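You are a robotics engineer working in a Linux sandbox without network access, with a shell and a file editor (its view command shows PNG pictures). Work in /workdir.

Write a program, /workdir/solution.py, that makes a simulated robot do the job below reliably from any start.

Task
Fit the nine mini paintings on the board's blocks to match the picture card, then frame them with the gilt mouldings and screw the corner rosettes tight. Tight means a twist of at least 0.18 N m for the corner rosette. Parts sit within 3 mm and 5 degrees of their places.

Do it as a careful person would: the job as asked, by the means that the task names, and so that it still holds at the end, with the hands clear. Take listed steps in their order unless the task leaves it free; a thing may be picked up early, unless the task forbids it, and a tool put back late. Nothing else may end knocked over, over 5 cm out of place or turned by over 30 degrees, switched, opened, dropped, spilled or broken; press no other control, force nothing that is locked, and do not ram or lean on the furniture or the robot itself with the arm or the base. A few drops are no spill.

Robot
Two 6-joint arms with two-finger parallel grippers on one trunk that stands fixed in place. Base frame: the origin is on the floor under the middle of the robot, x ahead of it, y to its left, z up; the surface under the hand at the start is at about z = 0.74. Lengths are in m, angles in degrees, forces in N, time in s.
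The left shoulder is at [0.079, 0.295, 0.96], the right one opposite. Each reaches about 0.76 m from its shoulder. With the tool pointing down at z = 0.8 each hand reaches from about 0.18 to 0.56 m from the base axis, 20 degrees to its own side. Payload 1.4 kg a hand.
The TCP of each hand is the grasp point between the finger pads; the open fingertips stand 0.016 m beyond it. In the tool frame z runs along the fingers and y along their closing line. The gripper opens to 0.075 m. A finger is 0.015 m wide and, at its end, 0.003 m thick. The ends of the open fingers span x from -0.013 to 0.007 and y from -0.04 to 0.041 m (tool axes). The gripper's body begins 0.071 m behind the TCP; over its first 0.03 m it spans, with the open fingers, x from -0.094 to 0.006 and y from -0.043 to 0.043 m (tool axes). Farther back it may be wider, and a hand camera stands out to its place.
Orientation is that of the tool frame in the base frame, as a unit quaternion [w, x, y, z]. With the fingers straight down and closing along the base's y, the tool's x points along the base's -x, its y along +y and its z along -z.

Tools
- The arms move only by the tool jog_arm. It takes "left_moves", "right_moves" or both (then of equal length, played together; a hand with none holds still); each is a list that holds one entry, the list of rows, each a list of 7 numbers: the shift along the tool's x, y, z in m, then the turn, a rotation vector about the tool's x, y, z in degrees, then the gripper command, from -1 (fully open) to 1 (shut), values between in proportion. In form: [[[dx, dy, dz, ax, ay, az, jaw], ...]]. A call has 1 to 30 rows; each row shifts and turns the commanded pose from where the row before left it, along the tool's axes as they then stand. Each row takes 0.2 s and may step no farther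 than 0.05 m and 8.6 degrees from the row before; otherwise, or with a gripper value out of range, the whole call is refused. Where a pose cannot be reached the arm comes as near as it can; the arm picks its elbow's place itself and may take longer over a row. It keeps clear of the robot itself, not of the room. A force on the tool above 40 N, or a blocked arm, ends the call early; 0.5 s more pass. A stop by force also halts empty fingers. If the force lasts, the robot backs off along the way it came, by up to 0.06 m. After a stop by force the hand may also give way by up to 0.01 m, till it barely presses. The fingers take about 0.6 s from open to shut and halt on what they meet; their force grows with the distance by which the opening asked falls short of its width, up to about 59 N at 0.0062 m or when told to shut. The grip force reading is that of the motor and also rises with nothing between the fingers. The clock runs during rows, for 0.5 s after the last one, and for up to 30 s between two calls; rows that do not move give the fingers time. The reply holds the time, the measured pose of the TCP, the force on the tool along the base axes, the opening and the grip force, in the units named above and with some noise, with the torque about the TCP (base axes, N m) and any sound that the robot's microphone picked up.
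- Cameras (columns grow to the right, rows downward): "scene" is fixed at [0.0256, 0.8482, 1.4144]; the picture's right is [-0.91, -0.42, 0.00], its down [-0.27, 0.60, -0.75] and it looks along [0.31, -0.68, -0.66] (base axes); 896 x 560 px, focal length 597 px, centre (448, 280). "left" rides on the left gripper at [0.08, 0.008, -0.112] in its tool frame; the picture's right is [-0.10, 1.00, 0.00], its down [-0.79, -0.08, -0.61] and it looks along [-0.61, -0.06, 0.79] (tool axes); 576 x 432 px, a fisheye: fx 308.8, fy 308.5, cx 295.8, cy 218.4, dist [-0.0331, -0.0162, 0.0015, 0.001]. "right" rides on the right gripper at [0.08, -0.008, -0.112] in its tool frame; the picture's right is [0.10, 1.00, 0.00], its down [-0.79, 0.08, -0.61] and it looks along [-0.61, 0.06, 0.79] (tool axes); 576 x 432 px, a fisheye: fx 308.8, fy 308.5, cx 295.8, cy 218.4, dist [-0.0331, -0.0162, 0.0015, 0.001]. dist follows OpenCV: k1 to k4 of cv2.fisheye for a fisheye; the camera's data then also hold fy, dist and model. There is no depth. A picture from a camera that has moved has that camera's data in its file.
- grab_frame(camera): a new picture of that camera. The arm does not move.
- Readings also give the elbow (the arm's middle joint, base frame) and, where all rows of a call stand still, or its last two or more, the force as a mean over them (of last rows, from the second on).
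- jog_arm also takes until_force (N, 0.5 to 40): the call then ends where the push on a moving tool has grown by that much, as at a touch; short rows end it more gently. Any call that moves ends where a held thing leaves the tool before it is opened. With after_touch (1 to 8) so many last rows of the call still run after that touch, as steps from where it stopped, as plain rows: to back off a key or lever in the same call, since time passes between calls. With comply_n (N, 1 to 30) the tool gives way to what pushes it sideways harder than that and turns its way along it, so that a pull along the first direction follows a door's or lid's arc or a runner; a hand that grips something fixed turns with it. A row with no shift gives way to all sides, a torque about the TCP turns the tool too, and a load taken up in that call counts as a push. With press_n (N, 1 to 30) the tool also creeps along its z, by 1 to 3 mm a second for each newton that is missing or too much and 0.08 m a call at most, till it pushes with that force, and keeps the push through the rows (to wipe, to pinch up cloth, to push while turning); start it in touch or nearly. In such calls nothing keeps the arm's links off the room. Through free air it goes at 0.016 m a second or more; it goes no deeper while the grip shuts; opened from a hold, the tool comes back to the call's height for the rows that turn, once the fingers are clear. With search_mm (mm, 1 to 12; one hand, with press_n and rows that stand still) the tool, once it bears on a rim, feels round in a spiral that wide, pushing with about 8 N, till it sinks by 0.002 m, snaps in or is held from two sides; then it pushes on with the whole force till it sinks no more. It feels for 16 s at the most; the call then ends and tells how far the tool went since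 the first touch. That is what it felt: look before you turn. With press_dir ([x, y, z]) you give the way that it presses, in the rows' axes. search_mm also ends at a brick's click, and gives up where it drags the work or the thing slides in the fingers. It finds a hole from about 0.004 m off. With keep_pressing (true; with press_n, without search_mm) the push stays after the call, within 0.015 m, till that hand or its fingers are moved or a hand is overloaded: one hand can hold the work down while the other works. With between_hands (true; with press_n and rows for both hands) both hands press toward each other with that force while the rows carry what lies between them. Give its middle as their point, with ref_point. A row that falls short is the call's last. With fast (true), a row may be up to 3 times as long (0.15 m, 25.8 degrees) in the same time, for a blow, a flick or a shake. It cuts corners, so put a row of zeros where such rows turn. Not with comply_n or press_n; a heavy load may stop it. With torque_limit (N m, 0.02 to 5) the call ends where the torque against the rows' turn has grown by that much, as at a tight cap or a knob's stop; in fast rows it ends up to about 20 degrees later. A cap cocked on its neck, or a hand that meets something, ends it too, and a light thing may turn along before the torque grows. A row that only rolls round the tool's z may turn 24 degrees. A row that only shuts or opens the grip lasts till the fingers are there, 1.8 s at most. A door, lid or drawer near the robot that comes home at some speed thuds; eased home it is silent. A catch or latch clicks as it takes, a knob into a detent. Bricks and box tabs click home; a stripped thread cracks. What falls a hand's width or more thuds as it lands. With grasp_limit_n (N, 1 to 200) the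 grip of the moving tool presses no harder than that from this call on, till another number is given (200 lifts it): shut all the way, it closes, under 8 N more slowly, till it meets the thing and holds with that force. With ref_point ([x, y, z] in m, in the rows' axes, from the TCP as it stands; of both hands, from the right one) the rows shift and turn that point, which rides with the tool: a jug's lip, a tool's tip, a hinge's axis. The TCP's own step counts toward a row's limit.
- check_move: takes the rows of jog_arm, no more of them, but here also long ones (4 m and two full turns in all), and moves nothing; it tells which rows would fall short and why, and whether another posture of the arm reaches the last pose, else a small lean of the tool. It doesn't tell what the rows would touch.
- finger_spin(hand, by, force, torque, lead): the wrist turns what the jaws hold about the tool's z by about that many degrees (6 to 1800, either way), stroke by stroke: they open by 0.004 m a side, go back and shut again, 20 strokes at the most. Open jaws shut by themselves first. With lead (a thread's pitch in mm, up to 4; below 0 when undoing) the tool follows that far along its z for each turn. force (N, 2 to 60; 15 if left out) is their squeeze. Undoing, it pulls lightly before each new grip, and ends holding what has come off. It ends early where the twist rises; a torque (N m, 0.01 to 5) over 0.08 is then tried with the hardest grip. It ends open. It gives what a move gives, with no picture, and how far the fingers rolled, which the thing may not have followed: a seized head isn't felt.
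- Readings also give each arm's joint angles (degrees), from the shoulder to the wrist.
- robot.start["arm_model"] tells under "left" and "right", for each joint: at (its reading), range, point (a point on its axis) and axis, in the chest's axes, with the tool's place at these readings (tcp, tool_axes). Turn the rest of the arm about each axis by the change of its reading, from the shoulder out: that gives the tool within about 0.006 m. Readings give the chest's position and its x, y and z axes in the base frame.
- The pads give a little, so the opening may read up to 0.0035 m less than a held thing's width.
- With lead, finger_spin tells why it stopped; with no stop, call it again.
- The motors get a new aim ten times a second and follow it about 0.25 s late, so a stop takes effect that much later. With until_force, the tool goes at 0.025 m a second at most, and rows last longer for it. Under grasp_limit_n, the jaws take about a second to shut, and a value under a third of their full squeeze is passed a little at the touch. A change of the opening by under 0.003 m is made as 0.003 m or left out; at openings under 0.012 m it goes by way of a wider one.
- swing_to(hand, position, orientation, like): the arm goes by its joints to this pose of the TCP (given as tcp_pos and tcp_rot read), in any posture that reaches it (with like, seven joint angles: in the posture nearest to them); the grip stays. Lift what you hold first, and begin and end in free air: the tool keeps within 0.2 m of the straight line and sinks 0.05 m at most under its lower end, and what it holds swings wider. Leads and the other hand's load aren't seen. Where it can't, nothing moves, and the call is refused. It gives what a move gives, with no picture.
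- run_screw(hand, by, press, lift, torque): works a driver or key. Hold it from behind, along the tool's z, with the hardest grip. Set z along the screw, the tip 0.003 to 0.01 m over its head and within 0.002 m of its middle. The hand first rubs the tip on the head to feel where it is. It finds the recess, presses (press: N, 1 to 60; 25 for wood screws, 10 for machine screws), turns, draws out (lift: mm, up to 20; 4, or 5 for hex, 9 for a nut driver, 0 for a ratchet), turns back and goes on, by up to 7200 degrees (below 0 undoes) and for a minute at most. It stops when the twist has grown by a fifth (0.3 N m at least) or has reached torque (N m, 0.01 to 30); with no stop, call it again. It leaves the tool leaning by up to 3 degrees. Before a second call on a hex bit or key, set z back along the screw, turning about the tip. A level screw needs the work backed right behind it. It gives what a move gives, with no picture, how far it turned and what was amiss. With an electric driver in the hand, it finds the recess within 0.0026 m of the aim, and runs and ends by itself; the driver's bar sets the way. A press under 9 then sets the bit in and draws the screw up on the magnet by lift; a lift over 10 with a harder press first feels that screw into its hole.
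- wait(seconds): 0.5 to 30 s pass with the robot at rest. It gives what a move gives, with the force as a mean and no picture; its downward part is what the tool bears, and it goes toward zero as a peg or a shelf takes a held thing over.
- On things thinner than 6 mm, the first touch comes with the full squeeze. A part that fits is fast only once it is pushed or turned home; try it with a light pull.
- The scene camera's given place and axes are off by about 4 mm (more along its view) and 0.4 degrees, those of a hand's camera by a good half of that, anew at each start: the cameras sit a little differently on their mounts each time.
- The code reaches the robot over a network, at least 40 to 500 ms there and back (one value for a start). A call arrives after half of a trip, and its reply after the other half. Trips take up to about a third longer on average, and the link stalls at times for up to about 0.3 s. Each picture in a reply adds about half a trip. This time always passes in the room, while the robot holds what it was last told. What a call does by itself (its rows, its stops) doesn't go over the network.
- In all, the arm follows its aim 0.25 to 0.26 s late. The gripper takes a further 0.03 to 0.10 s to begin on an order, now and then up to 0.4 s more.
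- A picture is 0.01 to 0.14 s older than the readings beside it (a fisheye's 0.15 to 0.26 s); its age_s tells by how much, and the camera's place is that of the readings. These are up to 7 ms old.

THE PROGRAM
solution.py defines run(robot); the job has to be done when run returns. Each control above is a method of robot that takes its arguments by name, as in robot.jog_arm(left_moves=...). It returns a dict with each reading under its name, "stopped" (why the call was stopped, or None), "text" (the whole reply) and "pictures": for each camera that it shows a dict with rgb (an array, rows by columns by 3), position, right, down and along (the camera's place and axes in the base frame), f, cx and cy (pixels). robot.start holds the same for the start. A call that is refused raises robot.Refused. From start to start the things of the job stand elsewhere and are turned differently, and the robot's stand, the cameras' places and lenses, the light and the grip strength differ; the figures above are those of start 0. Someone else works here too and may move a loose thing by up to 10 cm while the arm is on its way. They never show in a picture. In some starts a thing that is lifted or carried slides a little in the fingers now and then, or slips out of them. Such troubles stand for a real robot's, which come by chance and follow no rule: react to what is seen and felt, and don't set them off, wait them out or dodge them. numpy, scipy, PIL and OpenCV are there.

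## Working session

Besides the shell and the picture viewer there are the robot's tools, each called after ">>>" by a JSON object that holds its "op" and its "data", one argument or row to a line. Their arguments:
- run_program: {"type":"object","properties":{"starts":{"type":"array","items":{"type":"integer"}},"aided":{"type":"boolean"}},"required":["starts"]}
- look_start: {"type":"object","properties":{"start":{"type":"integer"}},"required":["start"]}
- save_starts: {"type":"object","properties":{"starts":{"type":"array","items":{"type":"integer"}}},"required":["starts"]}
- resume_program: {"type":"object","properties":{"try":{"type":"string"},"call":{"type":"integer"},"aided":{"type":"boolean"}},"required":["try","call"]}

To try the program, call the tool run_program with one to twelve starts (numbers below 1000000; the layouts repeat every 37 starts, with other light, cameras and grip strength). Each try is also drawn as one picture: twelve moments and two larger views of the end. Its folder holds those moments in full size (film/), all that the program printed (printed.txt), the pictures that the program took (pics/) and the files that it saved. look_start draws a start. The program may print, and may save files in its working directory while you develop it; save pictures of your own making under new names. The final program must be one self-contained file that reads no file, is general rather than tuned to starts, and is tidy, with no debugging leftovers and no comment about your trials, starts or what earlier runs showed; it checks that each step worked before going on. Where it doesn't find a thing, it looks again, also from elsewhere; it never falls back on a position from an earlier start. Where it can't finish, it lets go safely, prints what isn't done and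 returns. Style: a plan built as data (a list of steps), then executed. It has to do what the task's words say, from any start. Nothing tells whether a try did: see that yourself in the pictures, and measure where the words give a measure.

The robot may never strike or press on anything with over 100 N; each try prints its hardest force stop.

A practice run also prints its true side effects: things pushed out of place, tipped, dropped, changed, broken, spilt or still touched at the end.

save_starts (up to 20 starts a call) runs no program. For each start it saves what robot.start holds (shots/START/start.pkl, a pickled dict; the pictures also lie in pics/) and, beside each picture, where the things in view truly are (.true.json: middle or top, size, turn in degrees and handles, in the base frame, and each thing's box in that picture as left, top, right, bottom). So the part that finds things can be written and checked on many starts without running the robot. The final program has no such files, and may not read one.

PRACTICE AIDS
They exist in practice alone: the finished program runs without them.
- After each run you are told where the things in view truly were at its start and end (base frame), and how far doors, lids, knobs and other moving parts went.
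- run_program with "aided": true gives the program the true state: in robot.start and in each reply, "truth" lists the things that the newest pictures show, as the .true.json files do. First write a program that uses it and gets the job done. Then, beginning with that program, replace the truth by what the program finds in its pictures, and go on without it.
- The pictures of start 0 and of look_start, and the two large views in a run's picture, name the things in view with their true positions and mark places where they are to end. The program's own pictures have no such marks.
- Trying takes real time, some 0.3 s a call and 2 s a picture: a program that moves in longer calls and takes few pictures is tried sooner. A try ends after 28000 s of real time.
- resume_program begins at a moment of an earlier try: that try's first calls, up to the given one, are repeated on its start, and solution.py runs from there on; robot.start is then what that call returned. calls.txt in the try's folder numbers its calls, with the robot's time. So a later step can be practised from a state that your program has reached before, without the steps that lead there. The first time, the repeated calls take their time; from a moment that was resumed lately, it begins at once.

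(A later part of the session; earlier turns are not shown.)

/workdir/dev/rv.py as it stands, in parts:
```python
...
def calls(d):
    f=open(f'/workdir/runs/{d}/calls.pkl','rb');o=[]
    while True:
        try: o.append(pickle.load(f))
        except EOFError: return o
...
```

>>> {"op": "run_program", "data": {
  "starts": [3706,3727,3728,3729,3730,3731,3733,3735],
  "aided": true
}}

```text
start 3706: the program ran to its end; ended at 1767 s after 1161 calls; force stops 0; side effects: none; picture: runs/052_start3706/film.png
truly, at the start (base frame, m): mounting board middle [0.428, 0.094, 0.757], turned -17.0 degrees; mini painting middle [0.423, 0.527, 0.746], turned -89.0 degrees; mini painting middle [0.215, 0.188, 0.746], turned 92.0 degrees; mini painting middle [0.628, 0.414, 0.746], turned 73.0 degrees; mini painting middle [0.49, 0.431, 0.746], turned 122.0 degrees; mini painting middle [0.315, 0.507, 0.746], turned -173.0 degrees; mini painting middle [0.268, 0.302, 0.746], turned 151.0 degrees; mini painting middle [0.367, 0.378, 0.746], turned -3.0 degrees; mini painting middle [0.537, 0.326, 0.746], turned -141.0 degrees; mini painting middle [0.362, 0.306, 0.746], turned 5.0 degrees; gilt moulding middle [0.352, -0.1, 0.747], turned -1.0 degrees; gilt moulding middle [0.401, -0.152, 0.747], turned -178.0 degrees; gilt moulding middle [0.38, -0.202, 0.747], turned -180.0 degrees; gilt moulding middle [0.408, -0.251, 0.747], turned -4.0 degrees; corner rosette middle [0.27, -0.319, 0.746], turned -41.0 degrees; corner rosette middle [0.57, -0.305, 0.746], turned 79.0 degrees
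truly, at the end (base frame, m): mounting board middle [0.398, 0.021, 0.757], turned 0.0 degrees; mini painting middle [0.464, 0.087, 0.762], turned -90.0 degrees; mini painting middle [0.464, 0.021, 0.762], turned -91.0 degrees; mini painting middle [0.464, -0.045, 0.762], turned -90.0 degrees; mini painting middle [0.398, 0.087, 0.762], turned -90.0 degrees; mini painting middle [0.398, 0.021, 0.762], turned -90.0 degrees; mini painting middle [0.398, -0.045, 0.762], turned -90.0 degrees; mini painting middle [0.332, 0.087, 0.762], turned -90.0 degrees; mini painting middle [0.331, 0.022, 0.762], turned -89.0 degrees; mini painting middle [0.331, -0.044, 0.762], turned -90.0 degrees; gilt moulding middle [0.512, 0.02, 0.759], turned 90.0 degrees; gilt moulding middle [0.283, 0.022, 0.759], turned -90.0 degrees; gilt moulding middle [0.398, 0.136, 0.759], turned 180.0 degrees; gilt moulding middle [0.397, -0.093, 0.759], turned 0.0 degrees; corner rosette middle [0.283, 0.137, 0.778], turned -117.0 degrees; corner rosette middle [0.513, 0.136, 0.778], turned -148.0 degrees
fit painting 2: the painting is not where it was
fit painting 3: dropped
fit painting 8: dropped
fit painting 2: the fingers did not close on the part
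lay moulding 2: dropped
start rosette 2: dropped
start rosette 2: stopped in row 7 (right hand): the held thing left the tool; the commanded pose is now the measured one
dev stop

start 3727: the program ran to its end; ended at 2253 s after 1297 calls; force stops 0; side effects: none; picture: runs/052_start3727/film.png
truly, at the start (base frame, m): mounting board middle [0.563, 0.078, 0.757], turned -96.0 degrees; mini painting middle [0.652, 0.366, 0.746], turned -34.0 degrees; mini painting middle [0.338, 0.08, 0.746], turned 155.0 degrees; mini painting middle [0.441, 0.479, 0.746], turned -124.0 degrees; mini painting middle [0.539, 0.546, 0.746], turned -84.0 degrees; mini painting middle [0.345, 0.47, 0.746], turned 33.0 degrees; mini painting middle [0.557, 0.456, 0.746], turned -113.0 degrees; mini painting middle [0.621, 0.264, 0.746], turned 99.0 degrees; mini painting middle [0.408, 0.27, 0.746], turned -118.0 degrees; mini painting middle [0.502, 0.323, 0.746], turned -16.0 degrees; gilt moulding middle [0.493, -0.119, 0.747], turned 6.0 degrees; gilt moulding middle [0.487, -0.2, 0.747], turned -174.0 degrees; gilt moulding middle [0.447, -0.258, 0.747], turned 179.0 degrees; gilt moulding middle [0.49, -0.335, 0.747], turned -3.0 degrees; corner rosette middle [0.362, -0.415, 0.746], turned 169.0 degrees; corner rosette middle [0.519, -0.416, 0.746], turned 79.0 degrees
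truly, at the end (base frame, m): mounting board middle [0.411, 0.023, 0.757], turned -89.0 degrees; mini painting middle [0.476, 0.091, 0.762], turned -89.0 degrees; mini painting middle [0.477, 0.025, 0.762], turned -89.0 degrees; mini painting middle [0.478, -0.041, 0.762], turned -89.0 degrees; mini painting middle [0.41, 0.09, 0.762], turned -89.0 degrees; mini painting middle [0.411, 0.024, 0.762], turned -89.0 degrees; mini painting middle [0.412, -0.043, 0.762], turned -89.0 degrees; mini painting middle [0.344, 0.089, 0.762], turned -89.0 degrees; mini painting middle [0.345, 0.023, 0.762], turned -89.0 degrees; mini painting middle [0.346, -0.043, 0.762], turned -89.0 degrees; gilt moulding middle [0.414, -0.091, 0.759], turned 1.0 degrees; gilt moulding middle [0.297, 0.023, 0.759], turned -89.0 degrees; gilt moulding middle [0.41, 0.138, 0.759], turned -179.0 degrees; gilt moulding middle [0.526, 0.026, 0.759], turned 91.0 degrees; corner rosette middle [0.298, -0.093, 0.778], turned 94.0 degrees; corner rosette middle [0.524, 0.14, 0.778], turned 74.0 degrees
fit painting 4: dropped
fit painting 6: the painting is not where it was
lay moulding 2: dropped
lay moulding 2: dropped
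start rosette 1: stopped in row 9 (right hand): the held thing left the tool; the commanded pose is now the measured one
start rosette 3: dropped
start rosette 4: dropped
dev stop

start 3728: the program ran to its end; ended at 2213 s after 1274 calls; force stops 0; side effects: none; picture: runs/052_start3728/film.png
truly, at the start (base frame, m): mounting board middle [0.459, 0.021, 0.757], turned -93.0 degrees; mini painting middle [0.54, 0.416, 0.746], turned -160.0 degrees; mini painting middle [0.65, 0.223, 0.746], turned -90.0 degrees; mini painting middle [0.602, 0.319, 0.746], turned -41.0 degrees; mini painting middle [0.431, 0.457, 0.746], turned -86.0 degrees; mini painting middle [0.458, 0.341, 0.746], turned 84.0 degrees; mini painting middle [0.371, 0.205, 0.746], turned -27.0 degrees; mini painting middle [0.715, 0.349, 0.746], turned 89.0 degrees; mini painting middle [0.563, 0.225, 0.746], turned 25.0 degrees; mini painting middle [0.585, 0.514, 0.746], turned 178.0 degrees; gilt moulding middle [0.431, -0.147, 0.747], turned -3.0 degrees; gilt moulding middle [0.633, -0.378, 0.747], turned -5.0 degrees; gilt moulding middle [0.463, -0.209, 0.747], turned -174.0 degrees; gilt moulding middle [0.566, -0.318, 0.747], turned -2.0 degrees; corner rosette middle [0.361, -0.271, 0.746], turned 160.0 degrees; corner rosette middle [0.322, -0.352, 0.746], turned -97.0 degrees
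truly, at the end (base frame, m): mounting board middle [0.402, -0.002, 0.757], turned -90.0 degrees; mini painting middle [0.467, 0.064, 0.762], turned -89.0 degrees; mini painting middle [0.468, -0.002, 0.762], turned -89.0 degrees; mini painting middle [0.467, -0.068, 0.762], turned -90.0 degrees; mini painting middle [0.401, 0.064, 0.762], turned -89.0 degrees; mini painting middle [0.401, -0.002, 0.762], turned -89.0 degrees; mini painting middle [0.402, -0.068, 0.762], turned -90.0 degrees; mini painting middle [0.335, 0.063, 0.762], turned -90.0 degrees; mini painting middle [0.335, -0.002, 0.762], turned -91.0 degrees; mini painting middle [0.336, -0.068, 0.762], turned -91.0 degrees; gilt moulding middle [0.403, -0.116, 0.759], turned 0.0 degrees; gilt moulding middle [0.287, -0.004, 0.759], turned -90.0 degrees; gilt moulding middle [0.401, 0.112, 0.759], turned -180.0 degrees; gilt moulding middle [0.519, -0.001, 0.759], turned 91.0 degrees; corner rosette middle [0.517, -0.116, 0.778], turned -164.0 degrees; corner rosette middle [0.516, 0.114, 0.778], turned 127.0 degrees
fit painting 2: dropped
fit painting 5: the painting is not where it was
lay moulding 2: dropped
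lay moulding 4: the moulding is not where it was
lay moulding 4: the moulding is not where it was
lay moulding 4: the moulding is not held face up
start rosette 3: dropped
dev stop

start 3729: the program ran to its end; ended at 2489 s after 1332 calls; force stops 0; side effects: nine side0 on the floor; picture: runs/052_start3729/film.png
truly, at the start (base frame, m): mounting board middle [0.465, 0.132, 0.757], turned -92.0 degrees; mini painting middle [0.484, 0.557, 0.746], turned 77.0 degrees; mini painting middle [0.341, 0.319, 0.746], turned -141.0 degrees; mini painting middle [0.477, 0.358, 0.746], turned -146.0 degrees; mini painting middle [0.665, 0.345, 0.746], turned 5.0 degrees; mini painting middle [0.71, 0.446, 0.746], turned -107.0 degrees; mini painting middle [0.391, 0.482, 0.746], turned 114.0 degrees; mini painting middle [0.582, 0.355, 0.746], turned -149.0 degrees; mini painting middle [0.653, 0.09, 0.746], turned -72.0 degrees; mini painting middle [0.657, 0.193, 0.746], turned -53.0 degrees; gilt moulding middle [0.486, -0.04, 0.747], turned 2.0 degrees; gilt moulding middle [0.435, -0.1, 0.747], turned 177.0 degrees; gilt moulding middle [0.477, -0.151, 0.747], turned 180.0 degrees; gilt moulding middle [0.475, -0.198, 0.747], turned 1.0 degrees; corner rosette middle [0.305, -0.202, 0.746], turned 112.0 degrees; corner rosette middle [0.434, -0.368, 0.746], turned 20.0 degrees
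truly, at the end (base frame, m): mounting board middle [0.4, 0.022, 0.757], turned -89.0 degrees; mini painting middle [0.465, 0.088, 0.762], turned -90.0 degrees; mini painting middle [0.466, 0.023, 0.762], turned -89.0 degrees; mini painting middle [0.467, -0.043, 0.762], turned -89.0 degrees; mini painting middle [0.399, 0.088, 0.762], turned -89.0 degrees; mini painting middle [0.4, 0.022, 0.762], turned -89.0 degrees; mini painting middle [0.401, -0.044, 0.762], turned -89.0 degrees; mini painting middle [0.334, 0.087, 0.762], turned -89.0 degrees; mini painting middle [0.334, 0.021, 0.762], turned -89.0 degrees; mini painting middle [0.335, -0.045, 0.762], turned -90.0 degrees; gilt moulding middle [0.207, 0.47, 0.007], turned -137.0 degrees; gilt moulding middle [0.399, 0.137, 0.759], turned -179.0 degrees; gilt moulding middle [0.285, 0.022, 0.759], turned -89.0 degrees; gilt moulding middle [0.519, 0.023, 0.759], turned 91.0 degrees; corner rosette middle [0.305, -0.202, 0.746], turned 112.0 degrees; corner rosette middle [0.434, -0.368, 0.746], turned 20.0 degrees
bring the board within reach: stopped in row 5 (right hand): the held thing left the tool; the commanded pose is now the measured one
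fit painting 6: stopped in row 8 (left hand): the held thing left the tool; the commanded pose is now the measured one
fit painting 6: dropped
lay moulding 1: the moulding is not where it was
lay moulding 3: dropped
lay moulding 3: the moulding lies the other way up
turn parts face up: the spot on the table is not free
recover: the spot on the table is not free
turn parts face up: stopped in row 3 (left hand): the held thing left the tool; the commanded pose is now the measured one
lay moulding 3: the moulding lies the other way up
turn parts face up: stopped in row 15 (left hand): the held thing left the tool; the commanded pose is now the measured one
lay moulding 3: the moulding is not where it was
lay moulding 3: the moulding lies the other way up
turn parts face up: stopped in row 10 (left hand): the held thing left the tool; the commanded pose is now the measured one
look for lost parts: a moulding is not to be found
lay moulding 3: a moulding is not to be found
lay moulding 3: a moulding is not to be found
lay moulding 3: a moulding is not to be found
Not done: lay moulding 3; check moulding 3; start rosette 1; start rosette 2; start rosette 3; start rosette 4; tighten rosette 1; tighten rosette 2; tighten rosette 3; tighten rosette 4; check painting 1; check painting 2; check painting 3; check painting 4; check painting 5; check painting 6; check painting 7; check painting 8; check painting 9; slide the board back

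start 3730: the program ran to its end; ended at 2127 s after 1262 calls; force stops 0; side effects: none; picture: runs/052_start3730/film.png
truly, at the start (base frame, m): mounting board middle [0.48, 0.14, 0.757], turned -90.0 degrees; mini painting middle [0.5, 0.594, 0.746], turned 84.0 degrees; mini painting middle [0.35, 0.363, 0.746], turned 151.0 degrees; mini painting middle [0.505, 0.435, 0.746], turned -177.0 degrees; mini painting middle [0.654, 0.405, 0.746], turned -177.0 degrees; mini painting middle [0.467, 0.315, 0.746], turned 4.0 degrees; mini painting middle [0.414, 0.647, 0.746], turned -43.0 degrees; mini painting middle [0.574, 0.425, 0.746], turned -84.0 degrees; mini painting middle [0.583, 0.577, 0.746], turned 36.0 degrees; mini painting middle [0.56, 0.328, 0.746], turned 177.0 degrees; gilt moulding middle [0.442, -0.14, 0.747], turned -2.0 degrees; gilt moulding middle [0.48, -0.096, 0.747], turned -180.0 degrees; gilt moulding middle [0.309, 0.029, 0.747], turned -96.0 degrees; gilt moulding middle [0.531, -0.208, 0.747], turned 4.0 degrees; corner rosette middle [0.513, -0.352, 0.746], turned 42.0 degrees; corner rosette middle [0.423, -0.034, 0.746], turned -132.0 degrees
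truly, at the end (base frame, m): mounting board middle [0.399, 0.024, 0.757], turned -89.0 degrees; mini painting middle [0.463, 0.091, 0.762], turned -89.0 degrees; mini painting middle [0.465, 0.025, 0.762], turned -89.0 degrees; mini painting middle [0.466, -0.041, 0.762], turned -88.0 degrees; mini painting middle [0.398, 0.089, 0.762], turned -89.0 degrees; mini painting middle [0.399, 0.023, 0.762], turned -89.0 degrees; mini painting middle [0.4, -0.043, 0.762], turned -89.0 degrees; mini painting middle [0.331, 0.089, 0.762], turned -88.0 degrees; mini painting middle [0.333, 0.023, 0.762], turned -89.0 degrees; mini painting middle [0.334, -0.044, 0.762], turned -89.0 degrees; gilt moulding middle [0.395, 0.138, 0.759], turned -179.0 degrees; gilt moulding middle [0.284, 0.021, 0.759], turned -88.0 degrees; gilt moulding middle [0.513, 0.027, 0.759], turned 91.0 degrees; gilt moulding middle [0.402, -0.091, 0.759], turned 1.0 degrees; corner rosette middle [0.286, -0.094, 0.778], turned -14.0 degrees; corner rosette middle [0.511, 0.141, 0.778], turned 135.0 degrees
bring the board within reach: stopped in row 5 (right hand): the held thing left the tool; the commanded pose is now the measured one
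fit painting 1: stopped in row 16 (left hand): the held thing left the tool; the commanded pose is now the measured one
fit painting 4: dropped
fit painting 4: dropped
lay moulding 1: dropped
lay moulding 2: dropped
start rosette 4: dropped
dev stop

start 3731: the program ran to its end; ended at 3804 s after 2010 calls; force stops 0; side effects: none; picture: runs/052_start3731/film.png
truly, at the start (base frame, m): mounting board middle [0.52, 0.091, 0.757], turned -88.0 degrees; mini painting middle [0.358, 0.27, 0.746], turned -104.0 degrees; mini painting middle [0.552, 0.393, 0.746], turned 8.0 degrees; mini painting middle [0.678, 0.34, 0.746], turned -23.0 degrees; mini painting middle [0.478, 0.539, 0.746], turned 128.0 degrees; mini painting middle [0.336, 0.467, 0.746], turned 52.0 degrees; mini painting middle [0.432, 0.284, 0.746], turned -87.0 degrees; mini painting middle [0.351, 0.372, 0.746], turned 87.0 degrees; mini painting middle [0.659, 0.503, 0.746], turned -75.0 degrees; mini painting middle [0.462, 0.386, 0.746], turned 6.0 degrees; gilt moulding middle [0.492, -0.098, 0.747], turned 178.0 degrees; gilt moulding middle [0.519, -0.163, 0.747], turned 175.0 degrees; gilt moulding middle [0.445, -0.218, 0.747], turned 0.0 degrees; gilt moulding middle [0.531, -0.268, 0.747], turned -1.0 degrees; corner rosette middle [0.528, -0.36, 0.746], turned 102.0 degrees; corner rosette middle [0.651, -0.377, 0.746], turned 61.0 degrees
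truly, at the end (base frame, m): mounting board middle [0.402, 0.022, 0.757], turned -90.0 degrees; mini painting middle [0.467, 0.088, 0.762], turned -89.0 degrees; mini painting middle [0.468, 0.022, 0.762], turned -89.0 degrees; mini painting middle [0.468, -0.044, 0.762], turned -89.0 degrees; mini painting middle [0.401, 0.087, 0.762], turned -90.0 degrees; mini painting middle [0.402, 0.021, 0.762], turned -89.0 degrees; mini painting middle [0.402, -0.045, 0.762], turned -90.0 degrees; mini painting middle [0.336, 0.087, 0.762], turned -90.0 degrees; mini painting middle [0.336, 0.021, 0.762], turned -90.0 degrees; mini painting middle [0.336, -0.045, 0.762], turned -89.0 degrees; gilt moulding middle [0.401, 0.136, 0.759], turned -180.0 degrees; gilt moulding middle [0.288, 0.021, 0.759], turned -90.0 degrees; gilt moulding middle [0.403, -0.093, 0.759], turned 0.0 degrees; gilt moulding middle [0.517, 0.022, 0.759], turned 91.0 degrees; corner rosette middle [0.518, -0.093, 0.778], turned 8.0 degrees; corner rosette middle [0.288, -0.094, 0.778], turned 90.0 degrees
fit painting 2: dropped
pick up stray parts: the painting is not where it was
fit painting 3: dropped
lay moulding 1: dropped
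lay moulding 1: the moulding lies the other way up
turn parts face up: stopped in row 22 (left hand): the held thing left the tool; the commanded pose is now the measured one
pick up stray parts: the fingers met something
pick up stray parts: the fingers met something
pick up stray parts: the fingers met something
pick up stray parts: the fingers met something
lay moulding 1: the moulding lies the other way up
start rosette 1: the rosette is not where it was
start rosette 2: dropped
start rosette 3: dropped
dev stop

start 3733: the program ran to its end; ended at 3418 s after 1640 calls; force stops 0; side effects: none; picture: runs/052_start3733/film.png
truly, at the start (base frame, m): mounting board middle [0.396, -0.036, 0.757], turned 179.0 degrees; mini painting middle [0.382, 0.29, 0.746], turned 82.0 degrees; mini painting middle [0.372, 0.399, 0.746], turned -178.0 degrees; mini painting middle [0.309, 0.32, 0.746], turned -9.0 degrees; mini painting middle [0.599, 0.326, 0.746], turned 134.0 degrees; mini painting middle [0.542, 0.142, 0.746], turned -160.0 degrees; mini painting middle [0.579, 0.482, 0.746], turned 102.0 degrees; mini painting middle [0.309, 0.208, 0.746], turned 167.0 degrees; mini painting middle [0.478, 0.281, 0.746], turned -109.0 degrees; mini painting middle [0.508, 0.364, 0.746], turned 101.0 degrees; gilt moulding middle [0.616, -0.163, 0.747], turned -87.0 degrees; gilt moulding middle [0.431, -0.199, 0.747], turned -177.0 degrees; gilt moulding middle [0.422, -0.25, 0.747], turned 179.0 degrees; gilt moulding middle [0.416, -0.336, 0.747], turned -16.0 degrees; corner rosette middle [0.269, -0.199, 0.746], turned 84.0 degrees; corner rosette middle [0.44, -0.47, 0.746], turned 144.0 degrees
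truly, at the end (base frame, m): mounting board middle [0.38, 0.017, 0.757], turned 179.0 degrees; mini painting middle [0.447, 0.081, 0.762], turned -91.0 degrees; mini painting middle [0.446, 0.015, 0.762], turned -92.0 degrees; mini painting middle [0.444, -0.051, 0.762], turned -91.0 degrees; mini painting middle [0.381, 0.082, 0.762], turned -93.0 degrees; mini painting middle [0.379, 0.017, 0.762], turned -92.0 degrees; mini painting middle [0.378, -0.049, 0.762], turned -91.0 degrees; mini painting middle [0.315, 0.084, 0.762], turned -91.0 degrees; mini painting middle [0.314, 0.018, 0.762], turned -92.0 degrees; mini painting middle [0.312, -0.047, 0.762], turned -92.0 degrees; gilt moulding middle [0.265, 0.019, 0.759], turned -91.0 degrees; gilt moulding middle [0.377, -0.099, 0.759], turned -1.0 degrees; gilt moulding middle [0.382, 0.131, 0.759], turned 179.0 degrees; gilt moulding middle [0.494, 0.013, 0.759], turned 89.0 degrees; corner rosette middle [0.492, -0.101, 0.778], turned -173.0 degrees; corner rosette middle [0.497, 0.129, 0.778], turned 149.0 degrees
bring the board within reach: the painting is not where it was
fit painting 1: dropped
lay moulding 3: dropped
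look for lost parts: stopped in row 19 (left hand): the arm was blocked; the commanded pose is now the measured one
look for lost parts: stopped in row 19 (left hand): the arm was blocked; the commanded pose is now the measured one
look for lost parts: stopped in row 19 (left hand): the arm was blocked; the commanded pose is now the measured one
look for lost parts: stopped in row 19 (left hand): the arm was blocked; the commanded pose is now the measured one
lay moulding 3: the moulding is not where it was
lay moulding 3: stopped in row 19 (left hand): the arm was blocked; the commanded pose is now the measured one
lay moulding 3: stopped in row 19 (left hand): the arm was blocked; the commanded pose is now the measured one
lay moulding 3: stopped in row 18 (left hand): the arm was blocked; the commanded pose is now the measured one
start rosette 2: dropped
dev stop

start 3735: the program ran to its end; ended at 2667 s after 1265 calls; force stops 0; side effects: none; picture: runs/052_start3735/film.png
truly, at the start (base frame, m): mounting board middle [0.45, -0.064, 0.757], turned -93.0 degrees; mini painting middle [0.629, 0.375, 0.746], turned 138.0 degrees; mini painting middle [0.355, 0.207, 0.746], turned 168.0 degrees; mini painting middle [0.433, 0.326, 0.746], turned -164.0 degrees; mini painting middle [0.567, 0.276, 0.746], turned -39.0 degrees; mini painting middle [0.542, 0.382, 0.746], turned 151.0 degrees; mini painting middle [0.485, 0.14, 0.746], turned -34.0 degrees; mini painting middle [0.319, 0.329, 0.746], turned 59.0 degrees; mini painting middle [0.593, 0.194, 0.746], turned -10.0 degrees; mini painting middle [0.279, 0.174, 0.746], turned 87.0 degrees; gilt moulding middle [0.384, -0.243, 0.747], turned 2.0 degrees; gilt moulding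 middle [0.48, -0.301, 0.747], turned 175.0 degrees; gilt moulding middle [0.43, -0.352, 0.747], turned -180.0 degrees; gilt moulding middle [0.536, -0.564, 0.747], turned -16.0 degrees; corner rosette middle [0.633, -0.423, 0.746], turned 16.0 degrees; corner rosette middle [0.508, -0.407, 0.746], turned -60.0 degrees
truly, at the end (base frame, m): mounting board middle [0.393, -0.001, 0.757], turned -91.0 degrees; mini painting middle [0.459, 0.064, 0.762], turned -91.0 degrees; mini painting middle [0.459, -0.001, 0.762], turned -91.0 degrees; mini painting middle [0.458, -0.068, 0.762], turned -91.0 degrees; mini painting middle [0.393, 0.066, 0.762], turned -91.0 degrees; mini painting middle [0.392, 0.0, 0.762], turned -91.0 degrees; mini painting middle [0.391, -0.067, 0.762], turned -91.0 degrees; mini painting middle [0.327, 0.066, 0.762], turned -91.0 degrees; mini painting middle [0.326, 0.0, 0.762], turned -91.0 degrees; mini painting middle [0.326, -0.066, 0.762], turned -91.0 degrees; gilt moulding middle [0.392, -0.117, 0.759], turned -1.0 degrees; gilt moulding middle [0.509, -0.002, 0.759], turned 89.0 degrees; gilt moulding middle [0.276, 0.002, 0.759], turned -90.0 degrees; gilt moulding middle [0.441, -0.661, 0.747], turned 120.0 degrees; corner rosette middle [0.633, -0.423, 0.746], turned 16.0 degrees; corner rosette middle [0.508, -0.407, 0.746], turned -60.0 degrees
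lay moulding 1: stopped in row 22 (right hand): the held thing left the tool; the commanded pose is now the measured one
look for lost parts: a moulding is not to be found
lay moulding 2: the moulding is not where it was
look for lost parts: a moulding is not to be found
lay moulding 2: a moulding is not to be found
lay moulding 2: a moulding is not to be found
lay moulding 2: a moulding is not to be found
lay moulding 2: a moulding is not to be found
lay moulding 2: a moulding is not to be found
lay moulding 2: a moulding is not to be found
lay moulding 2: a moulding is not to be found
Not done: lay moulding 2; check moulding 2; start rosette 1; start rosette 2; start rosette 3; start rosette 4; tighten rosette 1; tighten rosette 2; tighten rosette 3; tighten rosette 4; check painting 1; check painting 2; check painting 3; check painting 4; check painting 5; check painting 6; check painting 7; check painting 8; check painting 9; slide the board back
```

```bash
cd /workdir; cat dev/tr.sh; grep -n "SETBACK\|DROP\|FLIP\|turn_over\|tip_over\|find \|askew" runs/052_start3729/trace.txt | cut -c1-190 | tail -50
```

```text
#!/bin/bash
# tr.sh RUN FROM TO : compact trace
awk -v a=${2:-0} -v b=${3:-99999} '$1>=a && $1<=b' /workdir/runs/$1/trace.txt | sed -E 's/^ *([0-9]+) +[0-9.]+ /\1/; s/ +/ /g; s/\[ /[/g; s/ \]/]/g; s/ real [0-9]+ cpu [0-9]+//' | cut -c1-${4:-150}
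237: 582  927.9  FLIP ON PURPOSE
238: 582  927.9  turn_over moulding (0.494 -0.302 0.740 h-24 t0)
250: 603  968.9  SETBACK Setback('the moulding is not where it was')
253: 609  977.5  find moulding 9
254: 611  980.0  find (0.348 0.295 0.743 h73 t0) lean0  
286: 665 1065.4  DROP moulding 11 [  -0.2 -113.7   54.2   -0.3    0.1 -180. ]
287: 665 1065.4  SETBACK Setback('dropped')
290: 671 1071.8  find moulding 11
304: 696 1143.7  find (0.481 -0.151 0.738 h0 t-0) lean0  
306: 696 1143.7  find moulding 15
355: 754 1296.5   search_askew True
356: 754 1296.5  find (0.399 -0.132 0.748 h2 t1) lean1 askew 
364: 771 1327.8   tip_over (0.457 -0.311 0.740 h-98 t0)
367: 776 1338.2  find moulding 15
371: 778 1343.1  find (0.465 -0.337 0.738 h-8 t0) lean0  
418: 883 1507.4  SETBACK Setback('the moulding lies the other way up')
421: 889 1514.4  turn_over moulding (0.462 -0.332 0.743 h-7 t0)
431: 906 1539.2  SETBACK Setback('the spot on the table is not free')
437: 920 1557.6  SETBACK Setback('the spot on the table is not free')
444: 937 1581.0  turn_over moulding (0.527 -0.167 0.743 h-1 t-0)
454: 954 1615.6  SETBACK Setback('stopped in row 3 (left hand): the held thing left the tool; the commanded pose is now the measured one')
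457: 960 1622.5  find moulding 15
458: 966 1635.7  find (0.488 0.354 0.739 h56 t-0) lean0  
462: 968 1641.3  SETBACK Setback('the moulding lies the other way up')
465: 974 1648.3  turn_over moulding (0.484 0.353 0.744 h56 t0)
472: 990 1696.2  SETBACK Setback('stopped in row 15 (left hand): the held thing left the tool; the commanded pose is now the measured one')
475: 996 1702.6  find moulding 15
476:1004 1720.8  find (0.368 0.459 0.742 h-19 t0) lean0  
480:1006 1727.2  SETBACK Setback('the moulding is not where it was')
483:1012 1735.8  find moulding 15
484:1016 1745.5  find (0.369 0.457 0.738 h-20 t-0) lean0  
489:1020 1751.7  SETBACK Setback('the moulding lies the other way up')
492:1026 1758.9  turn_over moulding (0.365 0.460 0.744 h-20 t0)
500:1047 1808.6  SETBACK Setback('stopped in row 10 (left hand): the held thing left the tool; the commanded pose is now the measured one')
503:1053 1814.9  find moulding 15
528:1109 1950.3   search_askew False
529:1109 1950.3   tip_over (0.491 -0.255 0.740 h-148 t0)
533:1115 1970.5  SETBACK Setback('a moulding is not to be found')
536:1121 1978.6  find moulding 15
575:1178 2117.5   search_askew False
576:1178 2117.5   tip_over (0.488 -0.255 0.740 h-49 t0)
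580:1184 2137.9  SETBACK Setback('a moulding is not to be found')
583:1190 2145.7  find moulding 15
620:1247 2281.5   search_askew False
621:1247 2281.5   tip_over (0.570 -0.274 0.740 h-77 t0)
624:1254 2303.7  SETBACK Setback('a moulding is not to be found')
627:1260 2312.0  find moulding 15
662:1319 2458.5   search_askew False
663:1319 2458.5   tip_over (0.433 -0.369 0.740 h142 t0)
665:1325 2477.9  SETBACK Setback('a moulding is not to be found')
```

```bash
cd /workdir; grep -n "SETBACK\|DROP\|FLIP\|turn_over\|tip_over\|find \|askew" runs/052_start3735/trace.txt | cut -c1-190 | head -30;  grep -n "SETBACK\|DROP\|FLIP\|turn_over\|tip_over\|find \|askew" runs/052_start3731/trace.txt | cut -c1-190 | head -60
```

```text
1:   0    0.0  ===== read the card and find the parts real 0 cpu 0
157: 434  745.6  FLIP ON PURPOSE
158: 434  745.6  turn_over moulding (0.540 -0.566 0.738 h165 t-0)
175: 481  844.5  SETBACK Setback('stopped in row 22 (right hand): the held thing left the tool; the commanded pose is now the measured one')
178: 487  851.3  find moulding 9
228: 544  993.6   search_askew False
229: 544  993.6   tip_over (0.364 -0.342 0.740 h-89 t0)
234: 550 1012.7  SETBACK Setback('a moulding is not to be found')
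240: 558 1025.7  SETBACK Setback('the moulding is not where it was')
243: 564 1035.4  find moulding 11
297: 619 1176.8   search_askew False
298: 619 1176.8   tip_over (0.629 -0.221 0.740 h-70 t0)
302: 625 1199.5  SETBACK Setback('a moulding is not to be found')
375: 778 1445.2  find moulding 11
413: 835 1589.8   search_askew False
414: 835 1589.8   tip_over (0.629 -0.219 0.740 h-72 t0)
416: 842 1613.4  SETBACK Setback('a moulding is not to be found')
419: 848 1622.2  find moulding 11
452: 904 1759.2   search_askew False
453: 904 1759.2   tip_over (0.629 -0.218 0.740 h-74 t0)
456: 912 1788.0  SETBACK Setback('a moulding is not to be found')
459: 918 1796.7  find moulding 11
493: 974 1935.7   search_askew False
494: 974 1935.7   tip_over (0.506 -0.404 0.740 h-142 t0)
496: 980 1956.5  SETBACK Setback('a moulding is not to be found')
499: 986 1965.5  find moulding 11
537:1041 2102.7   search_askew False
538:1041 2102.7   tip_over (0.628 -0.219 0.740 h-66 t0)
539:1048 2126.1  SETBACK Setback('a moulding is not to be found')
542:1054 2134.6  find moulding 11
1:   0    0.0  ===== read the card and find the parts real 0 cpu 1
41: 165  332.0  DROP painting 1 [ 67.    0.1  52.9  -0.2  -0.2 -89.8]
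42: 165  332.0  SETBACK Setback('dropped')
45: 171  338.5  find painting 1
46: 173  343.9  find (0.470 0.038 0.763 h-94 t-1) lean9  
50: 175  351.6  SETBACK Setback('the painting is not where it was')
78: 244  449.2  DROP painting 2 [ 71.4 -55.3  56.2  -0.   -0.1 -87.5]
79: 244  449.2  SETBACK Setback('dropped')
82: 250  455.7  find painting 2
85: 254  467.5  find (0.515 0.039 0.755 h-73 t-3) lean9  
231: 572  928.8  DROP moulding 11 [119.8 -18.2  54.9   0.5  -0.2 -98.4]
232: 572  928.8  SETBACK Setback('dropped')
235: 578  935.4  find moulding 11
275: 637 1079.3   search_askew True
276: 637 1079.3  find (0.513 -0.043 0.757 h76 t-1) lean1 askew 
278: 637 1079.3  find rosette 12
282: 641 1092.8  find (0.529 -0.361 0.741 h-0 t0) lean0  
291: 670 1139.9  find moulding 11
292: 672 1143.1  find (0.633 0.040 0.744 h111 t0) lean0  
361: 812 1361.5  SETBACK Setback('the moulding lies the other way up')
364: 818 1368.8  turn_over moulding (0.631 0.042 0.745 h110 t0)
381: 860 1455.4  SETBACK Setback('stopped in row 22 (left hand): the held thing left the tool; the commanded pose is now the measured one')
384: 866 1462.0  find moulding 11
417: 922 1595.3   search_askew True
418: 922 1595.3  find (0.475 0.106 0.774 h90 t-1) lean1 askew 
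426: 942 1627.5   tip_over (0.496 0.232 0.740 h-120 t0)
428: 947 1638.2  find moulding 11
459:1003 1778.3   search_askew True
460:1003 1778.3  find (0.473 0.186 0.747 h152 t1) lean1 askew 
468:1023 1809.8   tip_over (0.450 0.219 0.740 h-99 t0)
470:1028 1820.3  find moulding 11
502:1084 1957.7   search_askew True
503:1084 1957.7  find (0.443 0.165 0.746 h174 t1) lean1 askew 
507:1092 1973.6  SETBACK Setback('the fingers met something')
510:1098 1980.6  find moulding 11
541:1154 2116.4   search_askew True
542:1154 2116.4  find (0.443 0.166 0.745 h173 t1) lean1 askew 
546:1160 2129.7  SETBACK Setback('the fingers met something')
549:1166 2136.7  find moulding 11
580:1224 2275.8   search_askew True
581:1224 2275.8  find (0.442 0.165 0.745 h174 t1) lean1 askew 
585:1230 2289.3  SETBACK Setback('the fingers met something')
588:1236 2296.4  find moulding 11
619:1292 2433.9   search_askew True
620:1292 2433.9  find (0.443 0.165 0.746 h173 t1) lean1 askew 
624:1300 2449.2  SETBACK Setback('the fingers met something')
627:1306 2456.2  find moulding 11
658:1362 2590.6   search_askew True
659:1362 2590.6  find (0.449 0.164 0.745 h-6 t0) lean0 askew 
664:1379 2625.2  find moulding 11
696:1435 2764.5   search_askew True
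697:1435 2764.5  find (0.442 0.180 0.744 h9 t0) lean0 askew 
704:1455 2795.7   tip_over (0.462 0.231 0.740 h-104 t0)
708:1462 2812.5  SETBACK Setback('the moulding lies the other way up')
711:1468 2819.8  turn_over moulding (0.466 0.249 0.744 h-15 t0)
727:1508 2910.0  turn_over (0.483 0.252 0.736 h175 t-0) False
766:1590 3030.4  SETBACK Setback('the rosette is not where it was')
787:1621 3095.5  DROP rosette 10 [ 108.5 -140.2   55.3   -0.3   -0.6  121.6]
788:1621 3095.5  SETBACK Setback('dropped')
791:1627 3102.1  find rosette 10
```

```bash
cd /workdir; dev/tr.sh 052_start3729 883 1053 170; dev/tr.sh 052_start3735 434 490 170
```

```text
883 sight moulding OK [-3.7 3.8 4.3 -0.5 0.3 0.3] n134 s0.99
883 SETBACK Setback('the moulding lies the other way up')
883 ===== recover
889 ===== turn parts face up
889 turn_over moulding (0.462 -0.332 0.743 h-7 t0)
889 take right moulding 15 from (0.517 -0.339 0.750 h-7 t10) to (0.553 -0.373 0.747 h-109 t10) stage e3.1
891 sight moulding OK [-1.6 0.1 1.9 0.1 -0.1 -0.1] n101 s0.97
893 sight moulding OK [0.3 -0.1 -0.8 0.1 0.2 0.] n103 s0.97
895 lower [1.8 0.2 1. 0.1 -0.3 -0.1] True
898 grasp gap 0.0227 True
900 see_load [-56.3 2.6] p9.9 s0.97
900 lay_down (0.572 -0.321 0.740 h-109 t0)
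903 see_load [-56.4 2.4] p10.0 s0.80
906 lower [1.9 0.7 10.2 0.1 0.1 -0.2] False
906 SETBACK Setback('the spot on the table is not free')
906 ===== recover
914 see_load [-54. 6.8] p15.1 s0.96
914 lay_down (0.571 -0.301 0.740 h-109 t0)
917 see_load [-53.9 6.9] p15.0 s0.79
920 lower [2.7 0.4 10.6 0.2 0. -0.1] False
920 SETBACK Setback('the spot on the table is not free')
920 ===== recover
928 see_load [-53.4 12.8] p20.8 s0.93
928 lay_down (0.528 -0.167 0.740 h-2 t0)
931 see_load [-53.4 12.9] p21.0 s0.97
933 lower [0.2 -0. 4.6 -0. 0.2 0.2] True
937 ===== turn parts face up
937 turn_over moulding (0.527 -0.167 0.743 h-1 t-0)
937 take left moulding 15 from (0.474 -0.165 0.751 h-1 t47) to (0.452 0.312 0.748 h54 t47) stage e6.3
941 sight moulding OK [-4.2 0.8 1.9 -0.1 0. 0.1] n165 s0.91
944 sight moulding OK [-1.2 0.1 -0.1 0. -0.1 0.] n168 s0.91
945 lower [1. -0.1 1.1 0.1 -0.2 -0.1] True
947 grasp gap 0.0227 True
950 see_load -
950 lay_down (0.483 0.355 0.740 h54 t0)
952 see_load -
953 ! jog_arm [('stopped', 'stopped in row 3 (left hand): the held thing left the tool; the commanded pose is now the measured one')]
954 SETBACK Setback('stopped in row 3 (left hand): the held thing left the tool; the commanded pose is now the measured one')
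954 ===== recover
960 ===== look for lost parts
960 find moulding 15
966 find (0.488 0.354 0.739 h56 t-0) lean0 
966 ===== lay moulding 3
966 take left moulding 15 from (0.488 0.354 0.746 h56 t10) to (0.413 0.459 0.747 h-77 t10) stage e2.0
968 sight moulding OK [-3. 2.6 5.6 -0. 0.1 0.1] n136 s0.97
968 SETBACK Setback('the moulding lies the other way up')
968 ===== recover
974 ===== turn parts face up
974 turn_over moulding (0.484 0.353 0.744 h56 t0)
974 take left moulding 15 from (0.440 0.288 0.752 h-124 t-25) to (0.501 0.488 0.747 h88 t-25) final e1.7
976 sight moulding FAIL [3.3 -0.2 0.2 0. 0. -0.1] n65 s0.58
979 lower [0.2 -1.1 -0.3 -0.2 -0.2 -0.] True
980 grasp gap 0.023 True
982 see_load [-69.3 -38.5] p-24.6 s0.86
988 ! jog_arm [('stopped', 'stopped in row 15 (left hand): the held thing left the tool; the commanded pose is now the measured one')]
990 SETBACK Setback('stopped in row 15 (left hand): the held thing left the tool; the commanded pose is now the measured one')
990 ===== recover
996 ===== look for lost parts
996 find moulding 15
1004 find (0.368 0.459 0.742 h-19 t0) lean0 
1004 ===== lay moulding 3
1004 take left moulding 15 from (0.316 0.477 0.749 h-19 t0) to (0.370 0.522 0.747 h-54 t0) stage e2.2
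1006 sight moulding FAIL [-2.4 -0.1 3. -0.1 0.5 -0.1] n110 s0.62
1006 SETBACK Setback('the moulding is not where it was')
1006 ===== recover
1012 ===== look for lost parts
1012 find moulding 15
1016 find (0.369 0.457 0.738 h-20 t-0) lean0 
1016 ===== lay moulding 3
1016 take left moulding 15 from (0.422 0.438 0.746 h-20 t20) to (0.420 0.472 0.747 h-57 t20) stage e2.5
1018 sight moulding OK [-3.9 0.9 5.6 -0.1 -0.1 -0.2] n85 s0.83
1020 sight moulding OK [-1.2 0.8 0.3 -0. -0.1 0.2] n87 s0.82
1020 SETBACK Setback('the moulding lies the other way up')
1020 ===== recover
1026 ===== turn parts face up
1026 turn_over moulding (0.365 0.460 0.744 h-20 t0)
1026 take left moulding 15 from (0.291 0.486 0.752 h160 t-25) to (0.374 0.501 0.747 h77 t-25) final e1.9
1028 sight moulding OK [4.6 -1. 2.4 0. -0.2 0.] n93 s0.83
1031 sight moulding OK [-0.7 -0. 0.5 0.3 -1. -0.] n85 s0.80
1033 lower [1.2 2. -1.1 0.3 -0.1 0.3] True
1037 grasp gap 0.023 True
1039 see_load [-67. -41.2] p-25.4 s0.90
1045 ! jog_arm [('stopped', 'stopped in row 10 (left hand): the held thing left the tool; the commanded pose is now the measured one')]
1047 SETBACK Setback('stopped in row 10 (left hand): the held thing left the tool; the commanded pose is now the measured one')
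1047 ===== recover
1053 ===== look for lost parts
1053 find moulding 15
434 sits True [-0.2 -0.2 0.4 0.1 0.2 0.1] n125 s1.00 B [390. 0.7 740.2 -0.4]
434 ===== lay moulding 1
434 FLIP ON PURPOSE
434 turn_over moulding (0.540 -0.566 0.738 h165 t-0)
434 take right moulding 9 from (0.488 -0.552 0.745 h-15 t20) to (0.492 -0.566 0.747 h42 t20) stage e3.1
437 sight moulding OK [-2.4 -1.1 3.5 -0.1 -0. -0.3] n160 s0.86
439 sight moulding OK [4.3 -0. -0. -0. 0. 0.1] n170 s0.92
443 lower [2. 0.3 3.2 -0.1 -0.6 -0.] True
447 grasp gap 0.0229 True
449 see_load [46.1 -25.1] p20.3 s0.85
449 lay_down (0.532 -0.530 0.740 h-138 t0)
452 see_load -
454 lower [2.2 -1.5 3.8 -0.2 -0.1 0.1] True
458 take right moulding 9 from (0.475 -0.583 0.750 h-138 t-25) to (0.521 -0.486 0.747 h21 t-25) final e1.4
461 sight moulding OK [1.5 0.9 -1.1 0. 0.1 -0.3] n108 s0.93
463 sight moulding OK [-0.6 -0.3 -1.6 -0. 0.8 -0.2] n95 s0.90
467 lower [-1.9 0.8 3.6 0.2 0.1 0.2] True
471 grasp gap 0.0232 True
473 see_load [-68.6 -39.4] p-24.5 s0.96
479 ! jog_arm [('stopped', 'stopped in row 22 (right hand): the held thing left the tool; the commanded pose is now the measured one')]
481 SETBACK Setback('stopped in row 22 (right hand): the held thing left the tool; the commanded pose is now the measured one')
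481 ===== recover
487 ===== look for lost parts
487 find moulding 9
489 sight rosette OK [1.4 -0.5 0.3 0.1 0.2 -0.] n62 s0.97
```

```bash
cd /workdir/dev; cat > t_c.py <<'E'
import sys
from rv import *
d,a,b=sys.argv[1],int(sys.argv[2]),int(sys.argv[3])
for n,name,k,r in calls(d):
    if a<=n<=b:
        arm='left' if 'left_moves' in k or k.get('hand')=='left' else 'right' if 'right_moves' in k or k.get('hand')=='right' else None
        if name=='grab_frame':
            t=[(np.round(x['centre'],3).tolist(),x.get('turn'),x.get('tilt')) for x in r.get('truth',[]) if len(sys.argv)>4 and sys.argv[4] in x['name']]
            print(n,name,k,t);continue
        if arm is None: print(n,name,k);continue
        rows=k.get(arm+'_moves',[[]])[0]
        print(n,name,arm,len(rows),{x:y for x,y in k.items() if 'moves' not in x and x not in('like','position','orientation')},'pos',r[arm+'_tcp_pos'],'F',r[arm+'_wrist_force'],'gap',r[arm+'_gripper_width'],'gf',r[arm+'_gripper_force'],(r.get('stopped') or '')[:40],[r[x] for x in r if 'sound' in x])
E
python t_c.py 052_start3729 948 955 mould; python t_c.py 052_start3729 984 991 mould;  python t_c.py 052_start3729 1040 1048 mould; python t_c.py 052_start3735 474 483 mould; python t_c.py 052_start3731 854 861 mould;python t_c.py 052_start3731 1498 1508 mould
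```

```text
948 jog_arm left 6 {} pos [0.4507, -0.1755, 0.8139] F [-0.3, -0.6, -1.2] gap 0.0227 gf 58.2  []
949 wait {'seconds': 1}
950 grab_frame {'camera': 'left'} [([0.524, -0.164, 0.784], None, 179), ([0.399, 0.137, 0.759], None, 0), ([0.285, 0.022, 0.759], None, 0), ([0.519, 0.023, 0.759], None, 0)]
951 jog_arm left 24 {} pos [0.4462, 0.2987, 0.8094] F [-0.3, -0.3, -0.3] gap 0.0227 gf 57.6  []
952 grab_frame {'camera': 'left'} [([0.485, 0.355, 0.788], None, 180), ([0.399, 0.137, 0.759], None, 0), ([0.285, 0.022, 0.759], None, 0), ([0.519, 0.023, 0.759], None, 0)]
953 jog_arm left 3 {} pos [0.4473, 0.2987, 0.7799] F [-0.7, 0.9, -0.2] gap 0.0 gf 44.5 stopped in row 3 (left hand): the held t []
954 wait {'seconds': 0.5}
955 wait {'seconds': 0.5}
984 jog_arm left 2 {'grasp_limit_n': 5} pos [0.5047, 0.5907, 0.9676] F [-0.7, -0.5, -0.7] gap 0.0237 gf 6.8  []
985 jog_arm left 30 {} pos [0.5019, 0.5259, 0.9566] F [2.0, 0.6, 1.0] gap 0.0237 gf 6.7  []
986 jog_arm left 30 {} pos [0.5007, 0.4547, 0.9565] F [-1.2, 2.0, 6.2] gap 0.024 gf 7.7  []
987 jog_arm left 30 {} pos [0.4994, 0.3796, 0.9018] F [-1.5, 0.0, 5.8] gap 0.0237 gf 7.0  []
988 jog_arm left 30 {} pos [0.4944, 0.3503, 0.8427] F [-1.1, 0.1, -0.2] gap 0.0166 gf 0.0 stopped in row 15 (left hand): the held  []
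989 wait {'seconds': 0.5}
990 jog_arm left 2 {'grasp_limit_n': 200} pos [0.4938, 0.3509, 0.8434] F [-1.2, 0.4, 0.2] gap 0.0749 gf 0.0  []
991 wait {'seconds': 0.5}
1040 jog_arm left 18 {'fast': True} pos [0.3927, 0.6012, 0.9681] F [1.0, 0.5, 0.5] gap 0.023 gf 57.9  []
1041 jog_arm left 2 {'grasp_limit_n': 5} pos [0.3927, 0.6012, 0.9681] F [0.6, 0.0, -0.3] gap 0.0237 gf 6.4  []
1042 jog_arm left 30 {} pos [0.3809, 0.5352, 0.9596] F [1.6, -0.1, -0.7] gap 0.0237 gf 6.4  []
1043 jog_arm left 30 {} pos [0.3669, 0.4649, 0.957] F [-1.1, 1.1, 3.7] gap 0.0237 gf 6.9  []
1044 jog_arm left 30 {} pos [0.3537, 0.3961, 0.8922] F [0.4, 0.3, 5.8] gap 0.0237 gf 6.6  []
1045 jog_arm left 30 {} pos [0.3456, 0.371, 0.8551] F [-0.5, 0.6, 0.4] gap 0.0157 gf 12.3 stopped in row 10 (left hand): the held  []
1046 wait {'seconds': 0.5}
1047 jog_arm left 2 {'grasp_limit_n': 200} pos [0.3454, 0.3714, 0.8554] F [0.0, -0.2, 0.6] gap 0.0749 gf 0.0  []
1048 wait {'seconds': 0.5}
474 jog_arm right 30 {'fast': True} pos [0.6087, -0.4548, 0.9662] F [-0.5, 0.6, -0.6] gap 0.0229 gf 54.9  []
475 jog_arm right 6 {} pos [0.6091, -0.4545, 0.9664] F [-1.4, 0.5, -1.2] gap 0.0229 gf 54.9  []
476 jog_arm right 2 {'grasp_limit_n': 5} pos [0.6086, -0.4546, 0.9662] F [-0.7, 0.7, -1.5] gap 0.0238 gf 9.3  []
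477 jog_arm right 30 {} pos [0.549, -0.476, 0.9529] F [1.1, 0.1, 0.3] gap 0.0238 gf 5.5  []
478 jog_arm right 30 {} pos [0.4832, -0.5032, 0.9563] F [1.7, 0.2, 4.7] gap 0.0241 gf 6.2  []
479 jog_arm right 30 {} pos [0.431, -0.5237, 0.9121] F [0.8, -0.1, -0.4] gap 0.0238 gf 3.5 stopped in row 22 (right hand): the held []
480 wait {'seconds': 0.5}
481 jog_arm right 2 {'grasp_limit_n': 200} pos [0.4308, -0.5245, 0.9115] F [0.5, 0.5, -0.2] gap 0.0748 gf 0.1  []
482 wait {'seconds': 0.5}
483 jog_arm left 2 {} pos [0.2108, 0.4665, 0.9981] F [-0.3, 0.8, 0.7] gap 0.0571 gf 0.0  []
854 jog_arm left 2 {'grasp_limit_n': 5} pos [0.6615, 0.2089, 0.9654] F [-0.4, 0.6, -0.1] gap 0.0237 gf 8.7  []
855 jog_arm left 30 {} pos [0.5959, 0.2168, 0.9509] F [1.1, -1.1, -0.3] gap 0.0237 gf 8.6  []
856 jog_arm left 30 {} pos [0.5254, 0.225, 0.9519] F [2.3, -0.9, 2.0] gap 0.0237 gf 8.8  []
857 jog_arm left 30 {} pos [0.4794, 0.2278, 0.9283] F [0.9, 0.0, 5.3] gap 0.0238 gf 5.8  []
858 jog_arm left 30 {} pos [0.4185, 0.2363, 0.8294] F [0.6, 0.3, 1.4] gap 0.0187 gf 0.1 stopped in row 22 (left hand): the held  []
859 wait {'seconds': 0.5}
860 jog_arm left 2 {'grasp_limit_n': 200} pos [0.4188, 0.237, 0.8293] F [0.5, 0.5, 0.0] gap 0.0749 gf 0.1  []
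861 wait {'seconds': 0.5}
1498 jog_arm left 2 {'grasp_limit_n': 5} pos [0.658, 0.2385, 0.9652] F [-1.1, 0.4, 0.2] gap 0.0237 gf 8.1  []
1499 jog_arm left 30 {} pos [0.5975, 0.2423, 0.9579] F [1.8, -0.5, 0.7] gap 0.0234 gf 7.2  []
1500 jog_arm left 30 {} pos [0.5251, 0.2484, 0.9584] F [0.1, -0.3, 3.3] gap 0.0234 gf 7.2  []
1501 jog_arm left 30 {} pos [0.4531, 0.2544, 0.8927] F [0.0, -0.1, -0.5] gap 0.0235 gf 3.7  []
1502 jog_arm left 30 {} pos [0.4064, 0.258, 0.8013] F [0.6, 0.7, 0.6] gap 0.0235 gf 3.3  []
1503 jog_arm left 15 {} pos [0.3992, 0.2587, 0.7635] F [-0.7, 0.8, -0.2] gap 0.0235 gf 3.9  []
1504 jog_arm left 2 {} pos [0.3991, 0.2587, 0.7634] F [0.2, 0.1, 0.0] gap 0.0235 gf 3.4  []
1505 jog_arm left 2 {'grasp_limit_n': 200} pos [0.3991, 0.2586, 0.7634] F [0.9, 0.4, 0.7] gap 0.0747 gf 0.1  []
1506 jog_arm left 5 {} pos [0.4022, 0.2586, 0.799] F [0.4, -0.2, -1.9] gap 0.0747 gf 0.0  []
1507 jog_arm left 16 {} pos [0.4246, 0.248, 0.8474] F [-1.1, 0.5, 0.9] gap 0.0747 gf 0.0  []
1508 grab_frame {'camera': 'left'} [([0.403, 0.138, 0.759], None, 0), ([0.287, 0.022, 0.759], None, 0), ([0.402, -0.094, 0.759], None, 0), ([0.481, 0.252, 0.747], None, 0)]
```

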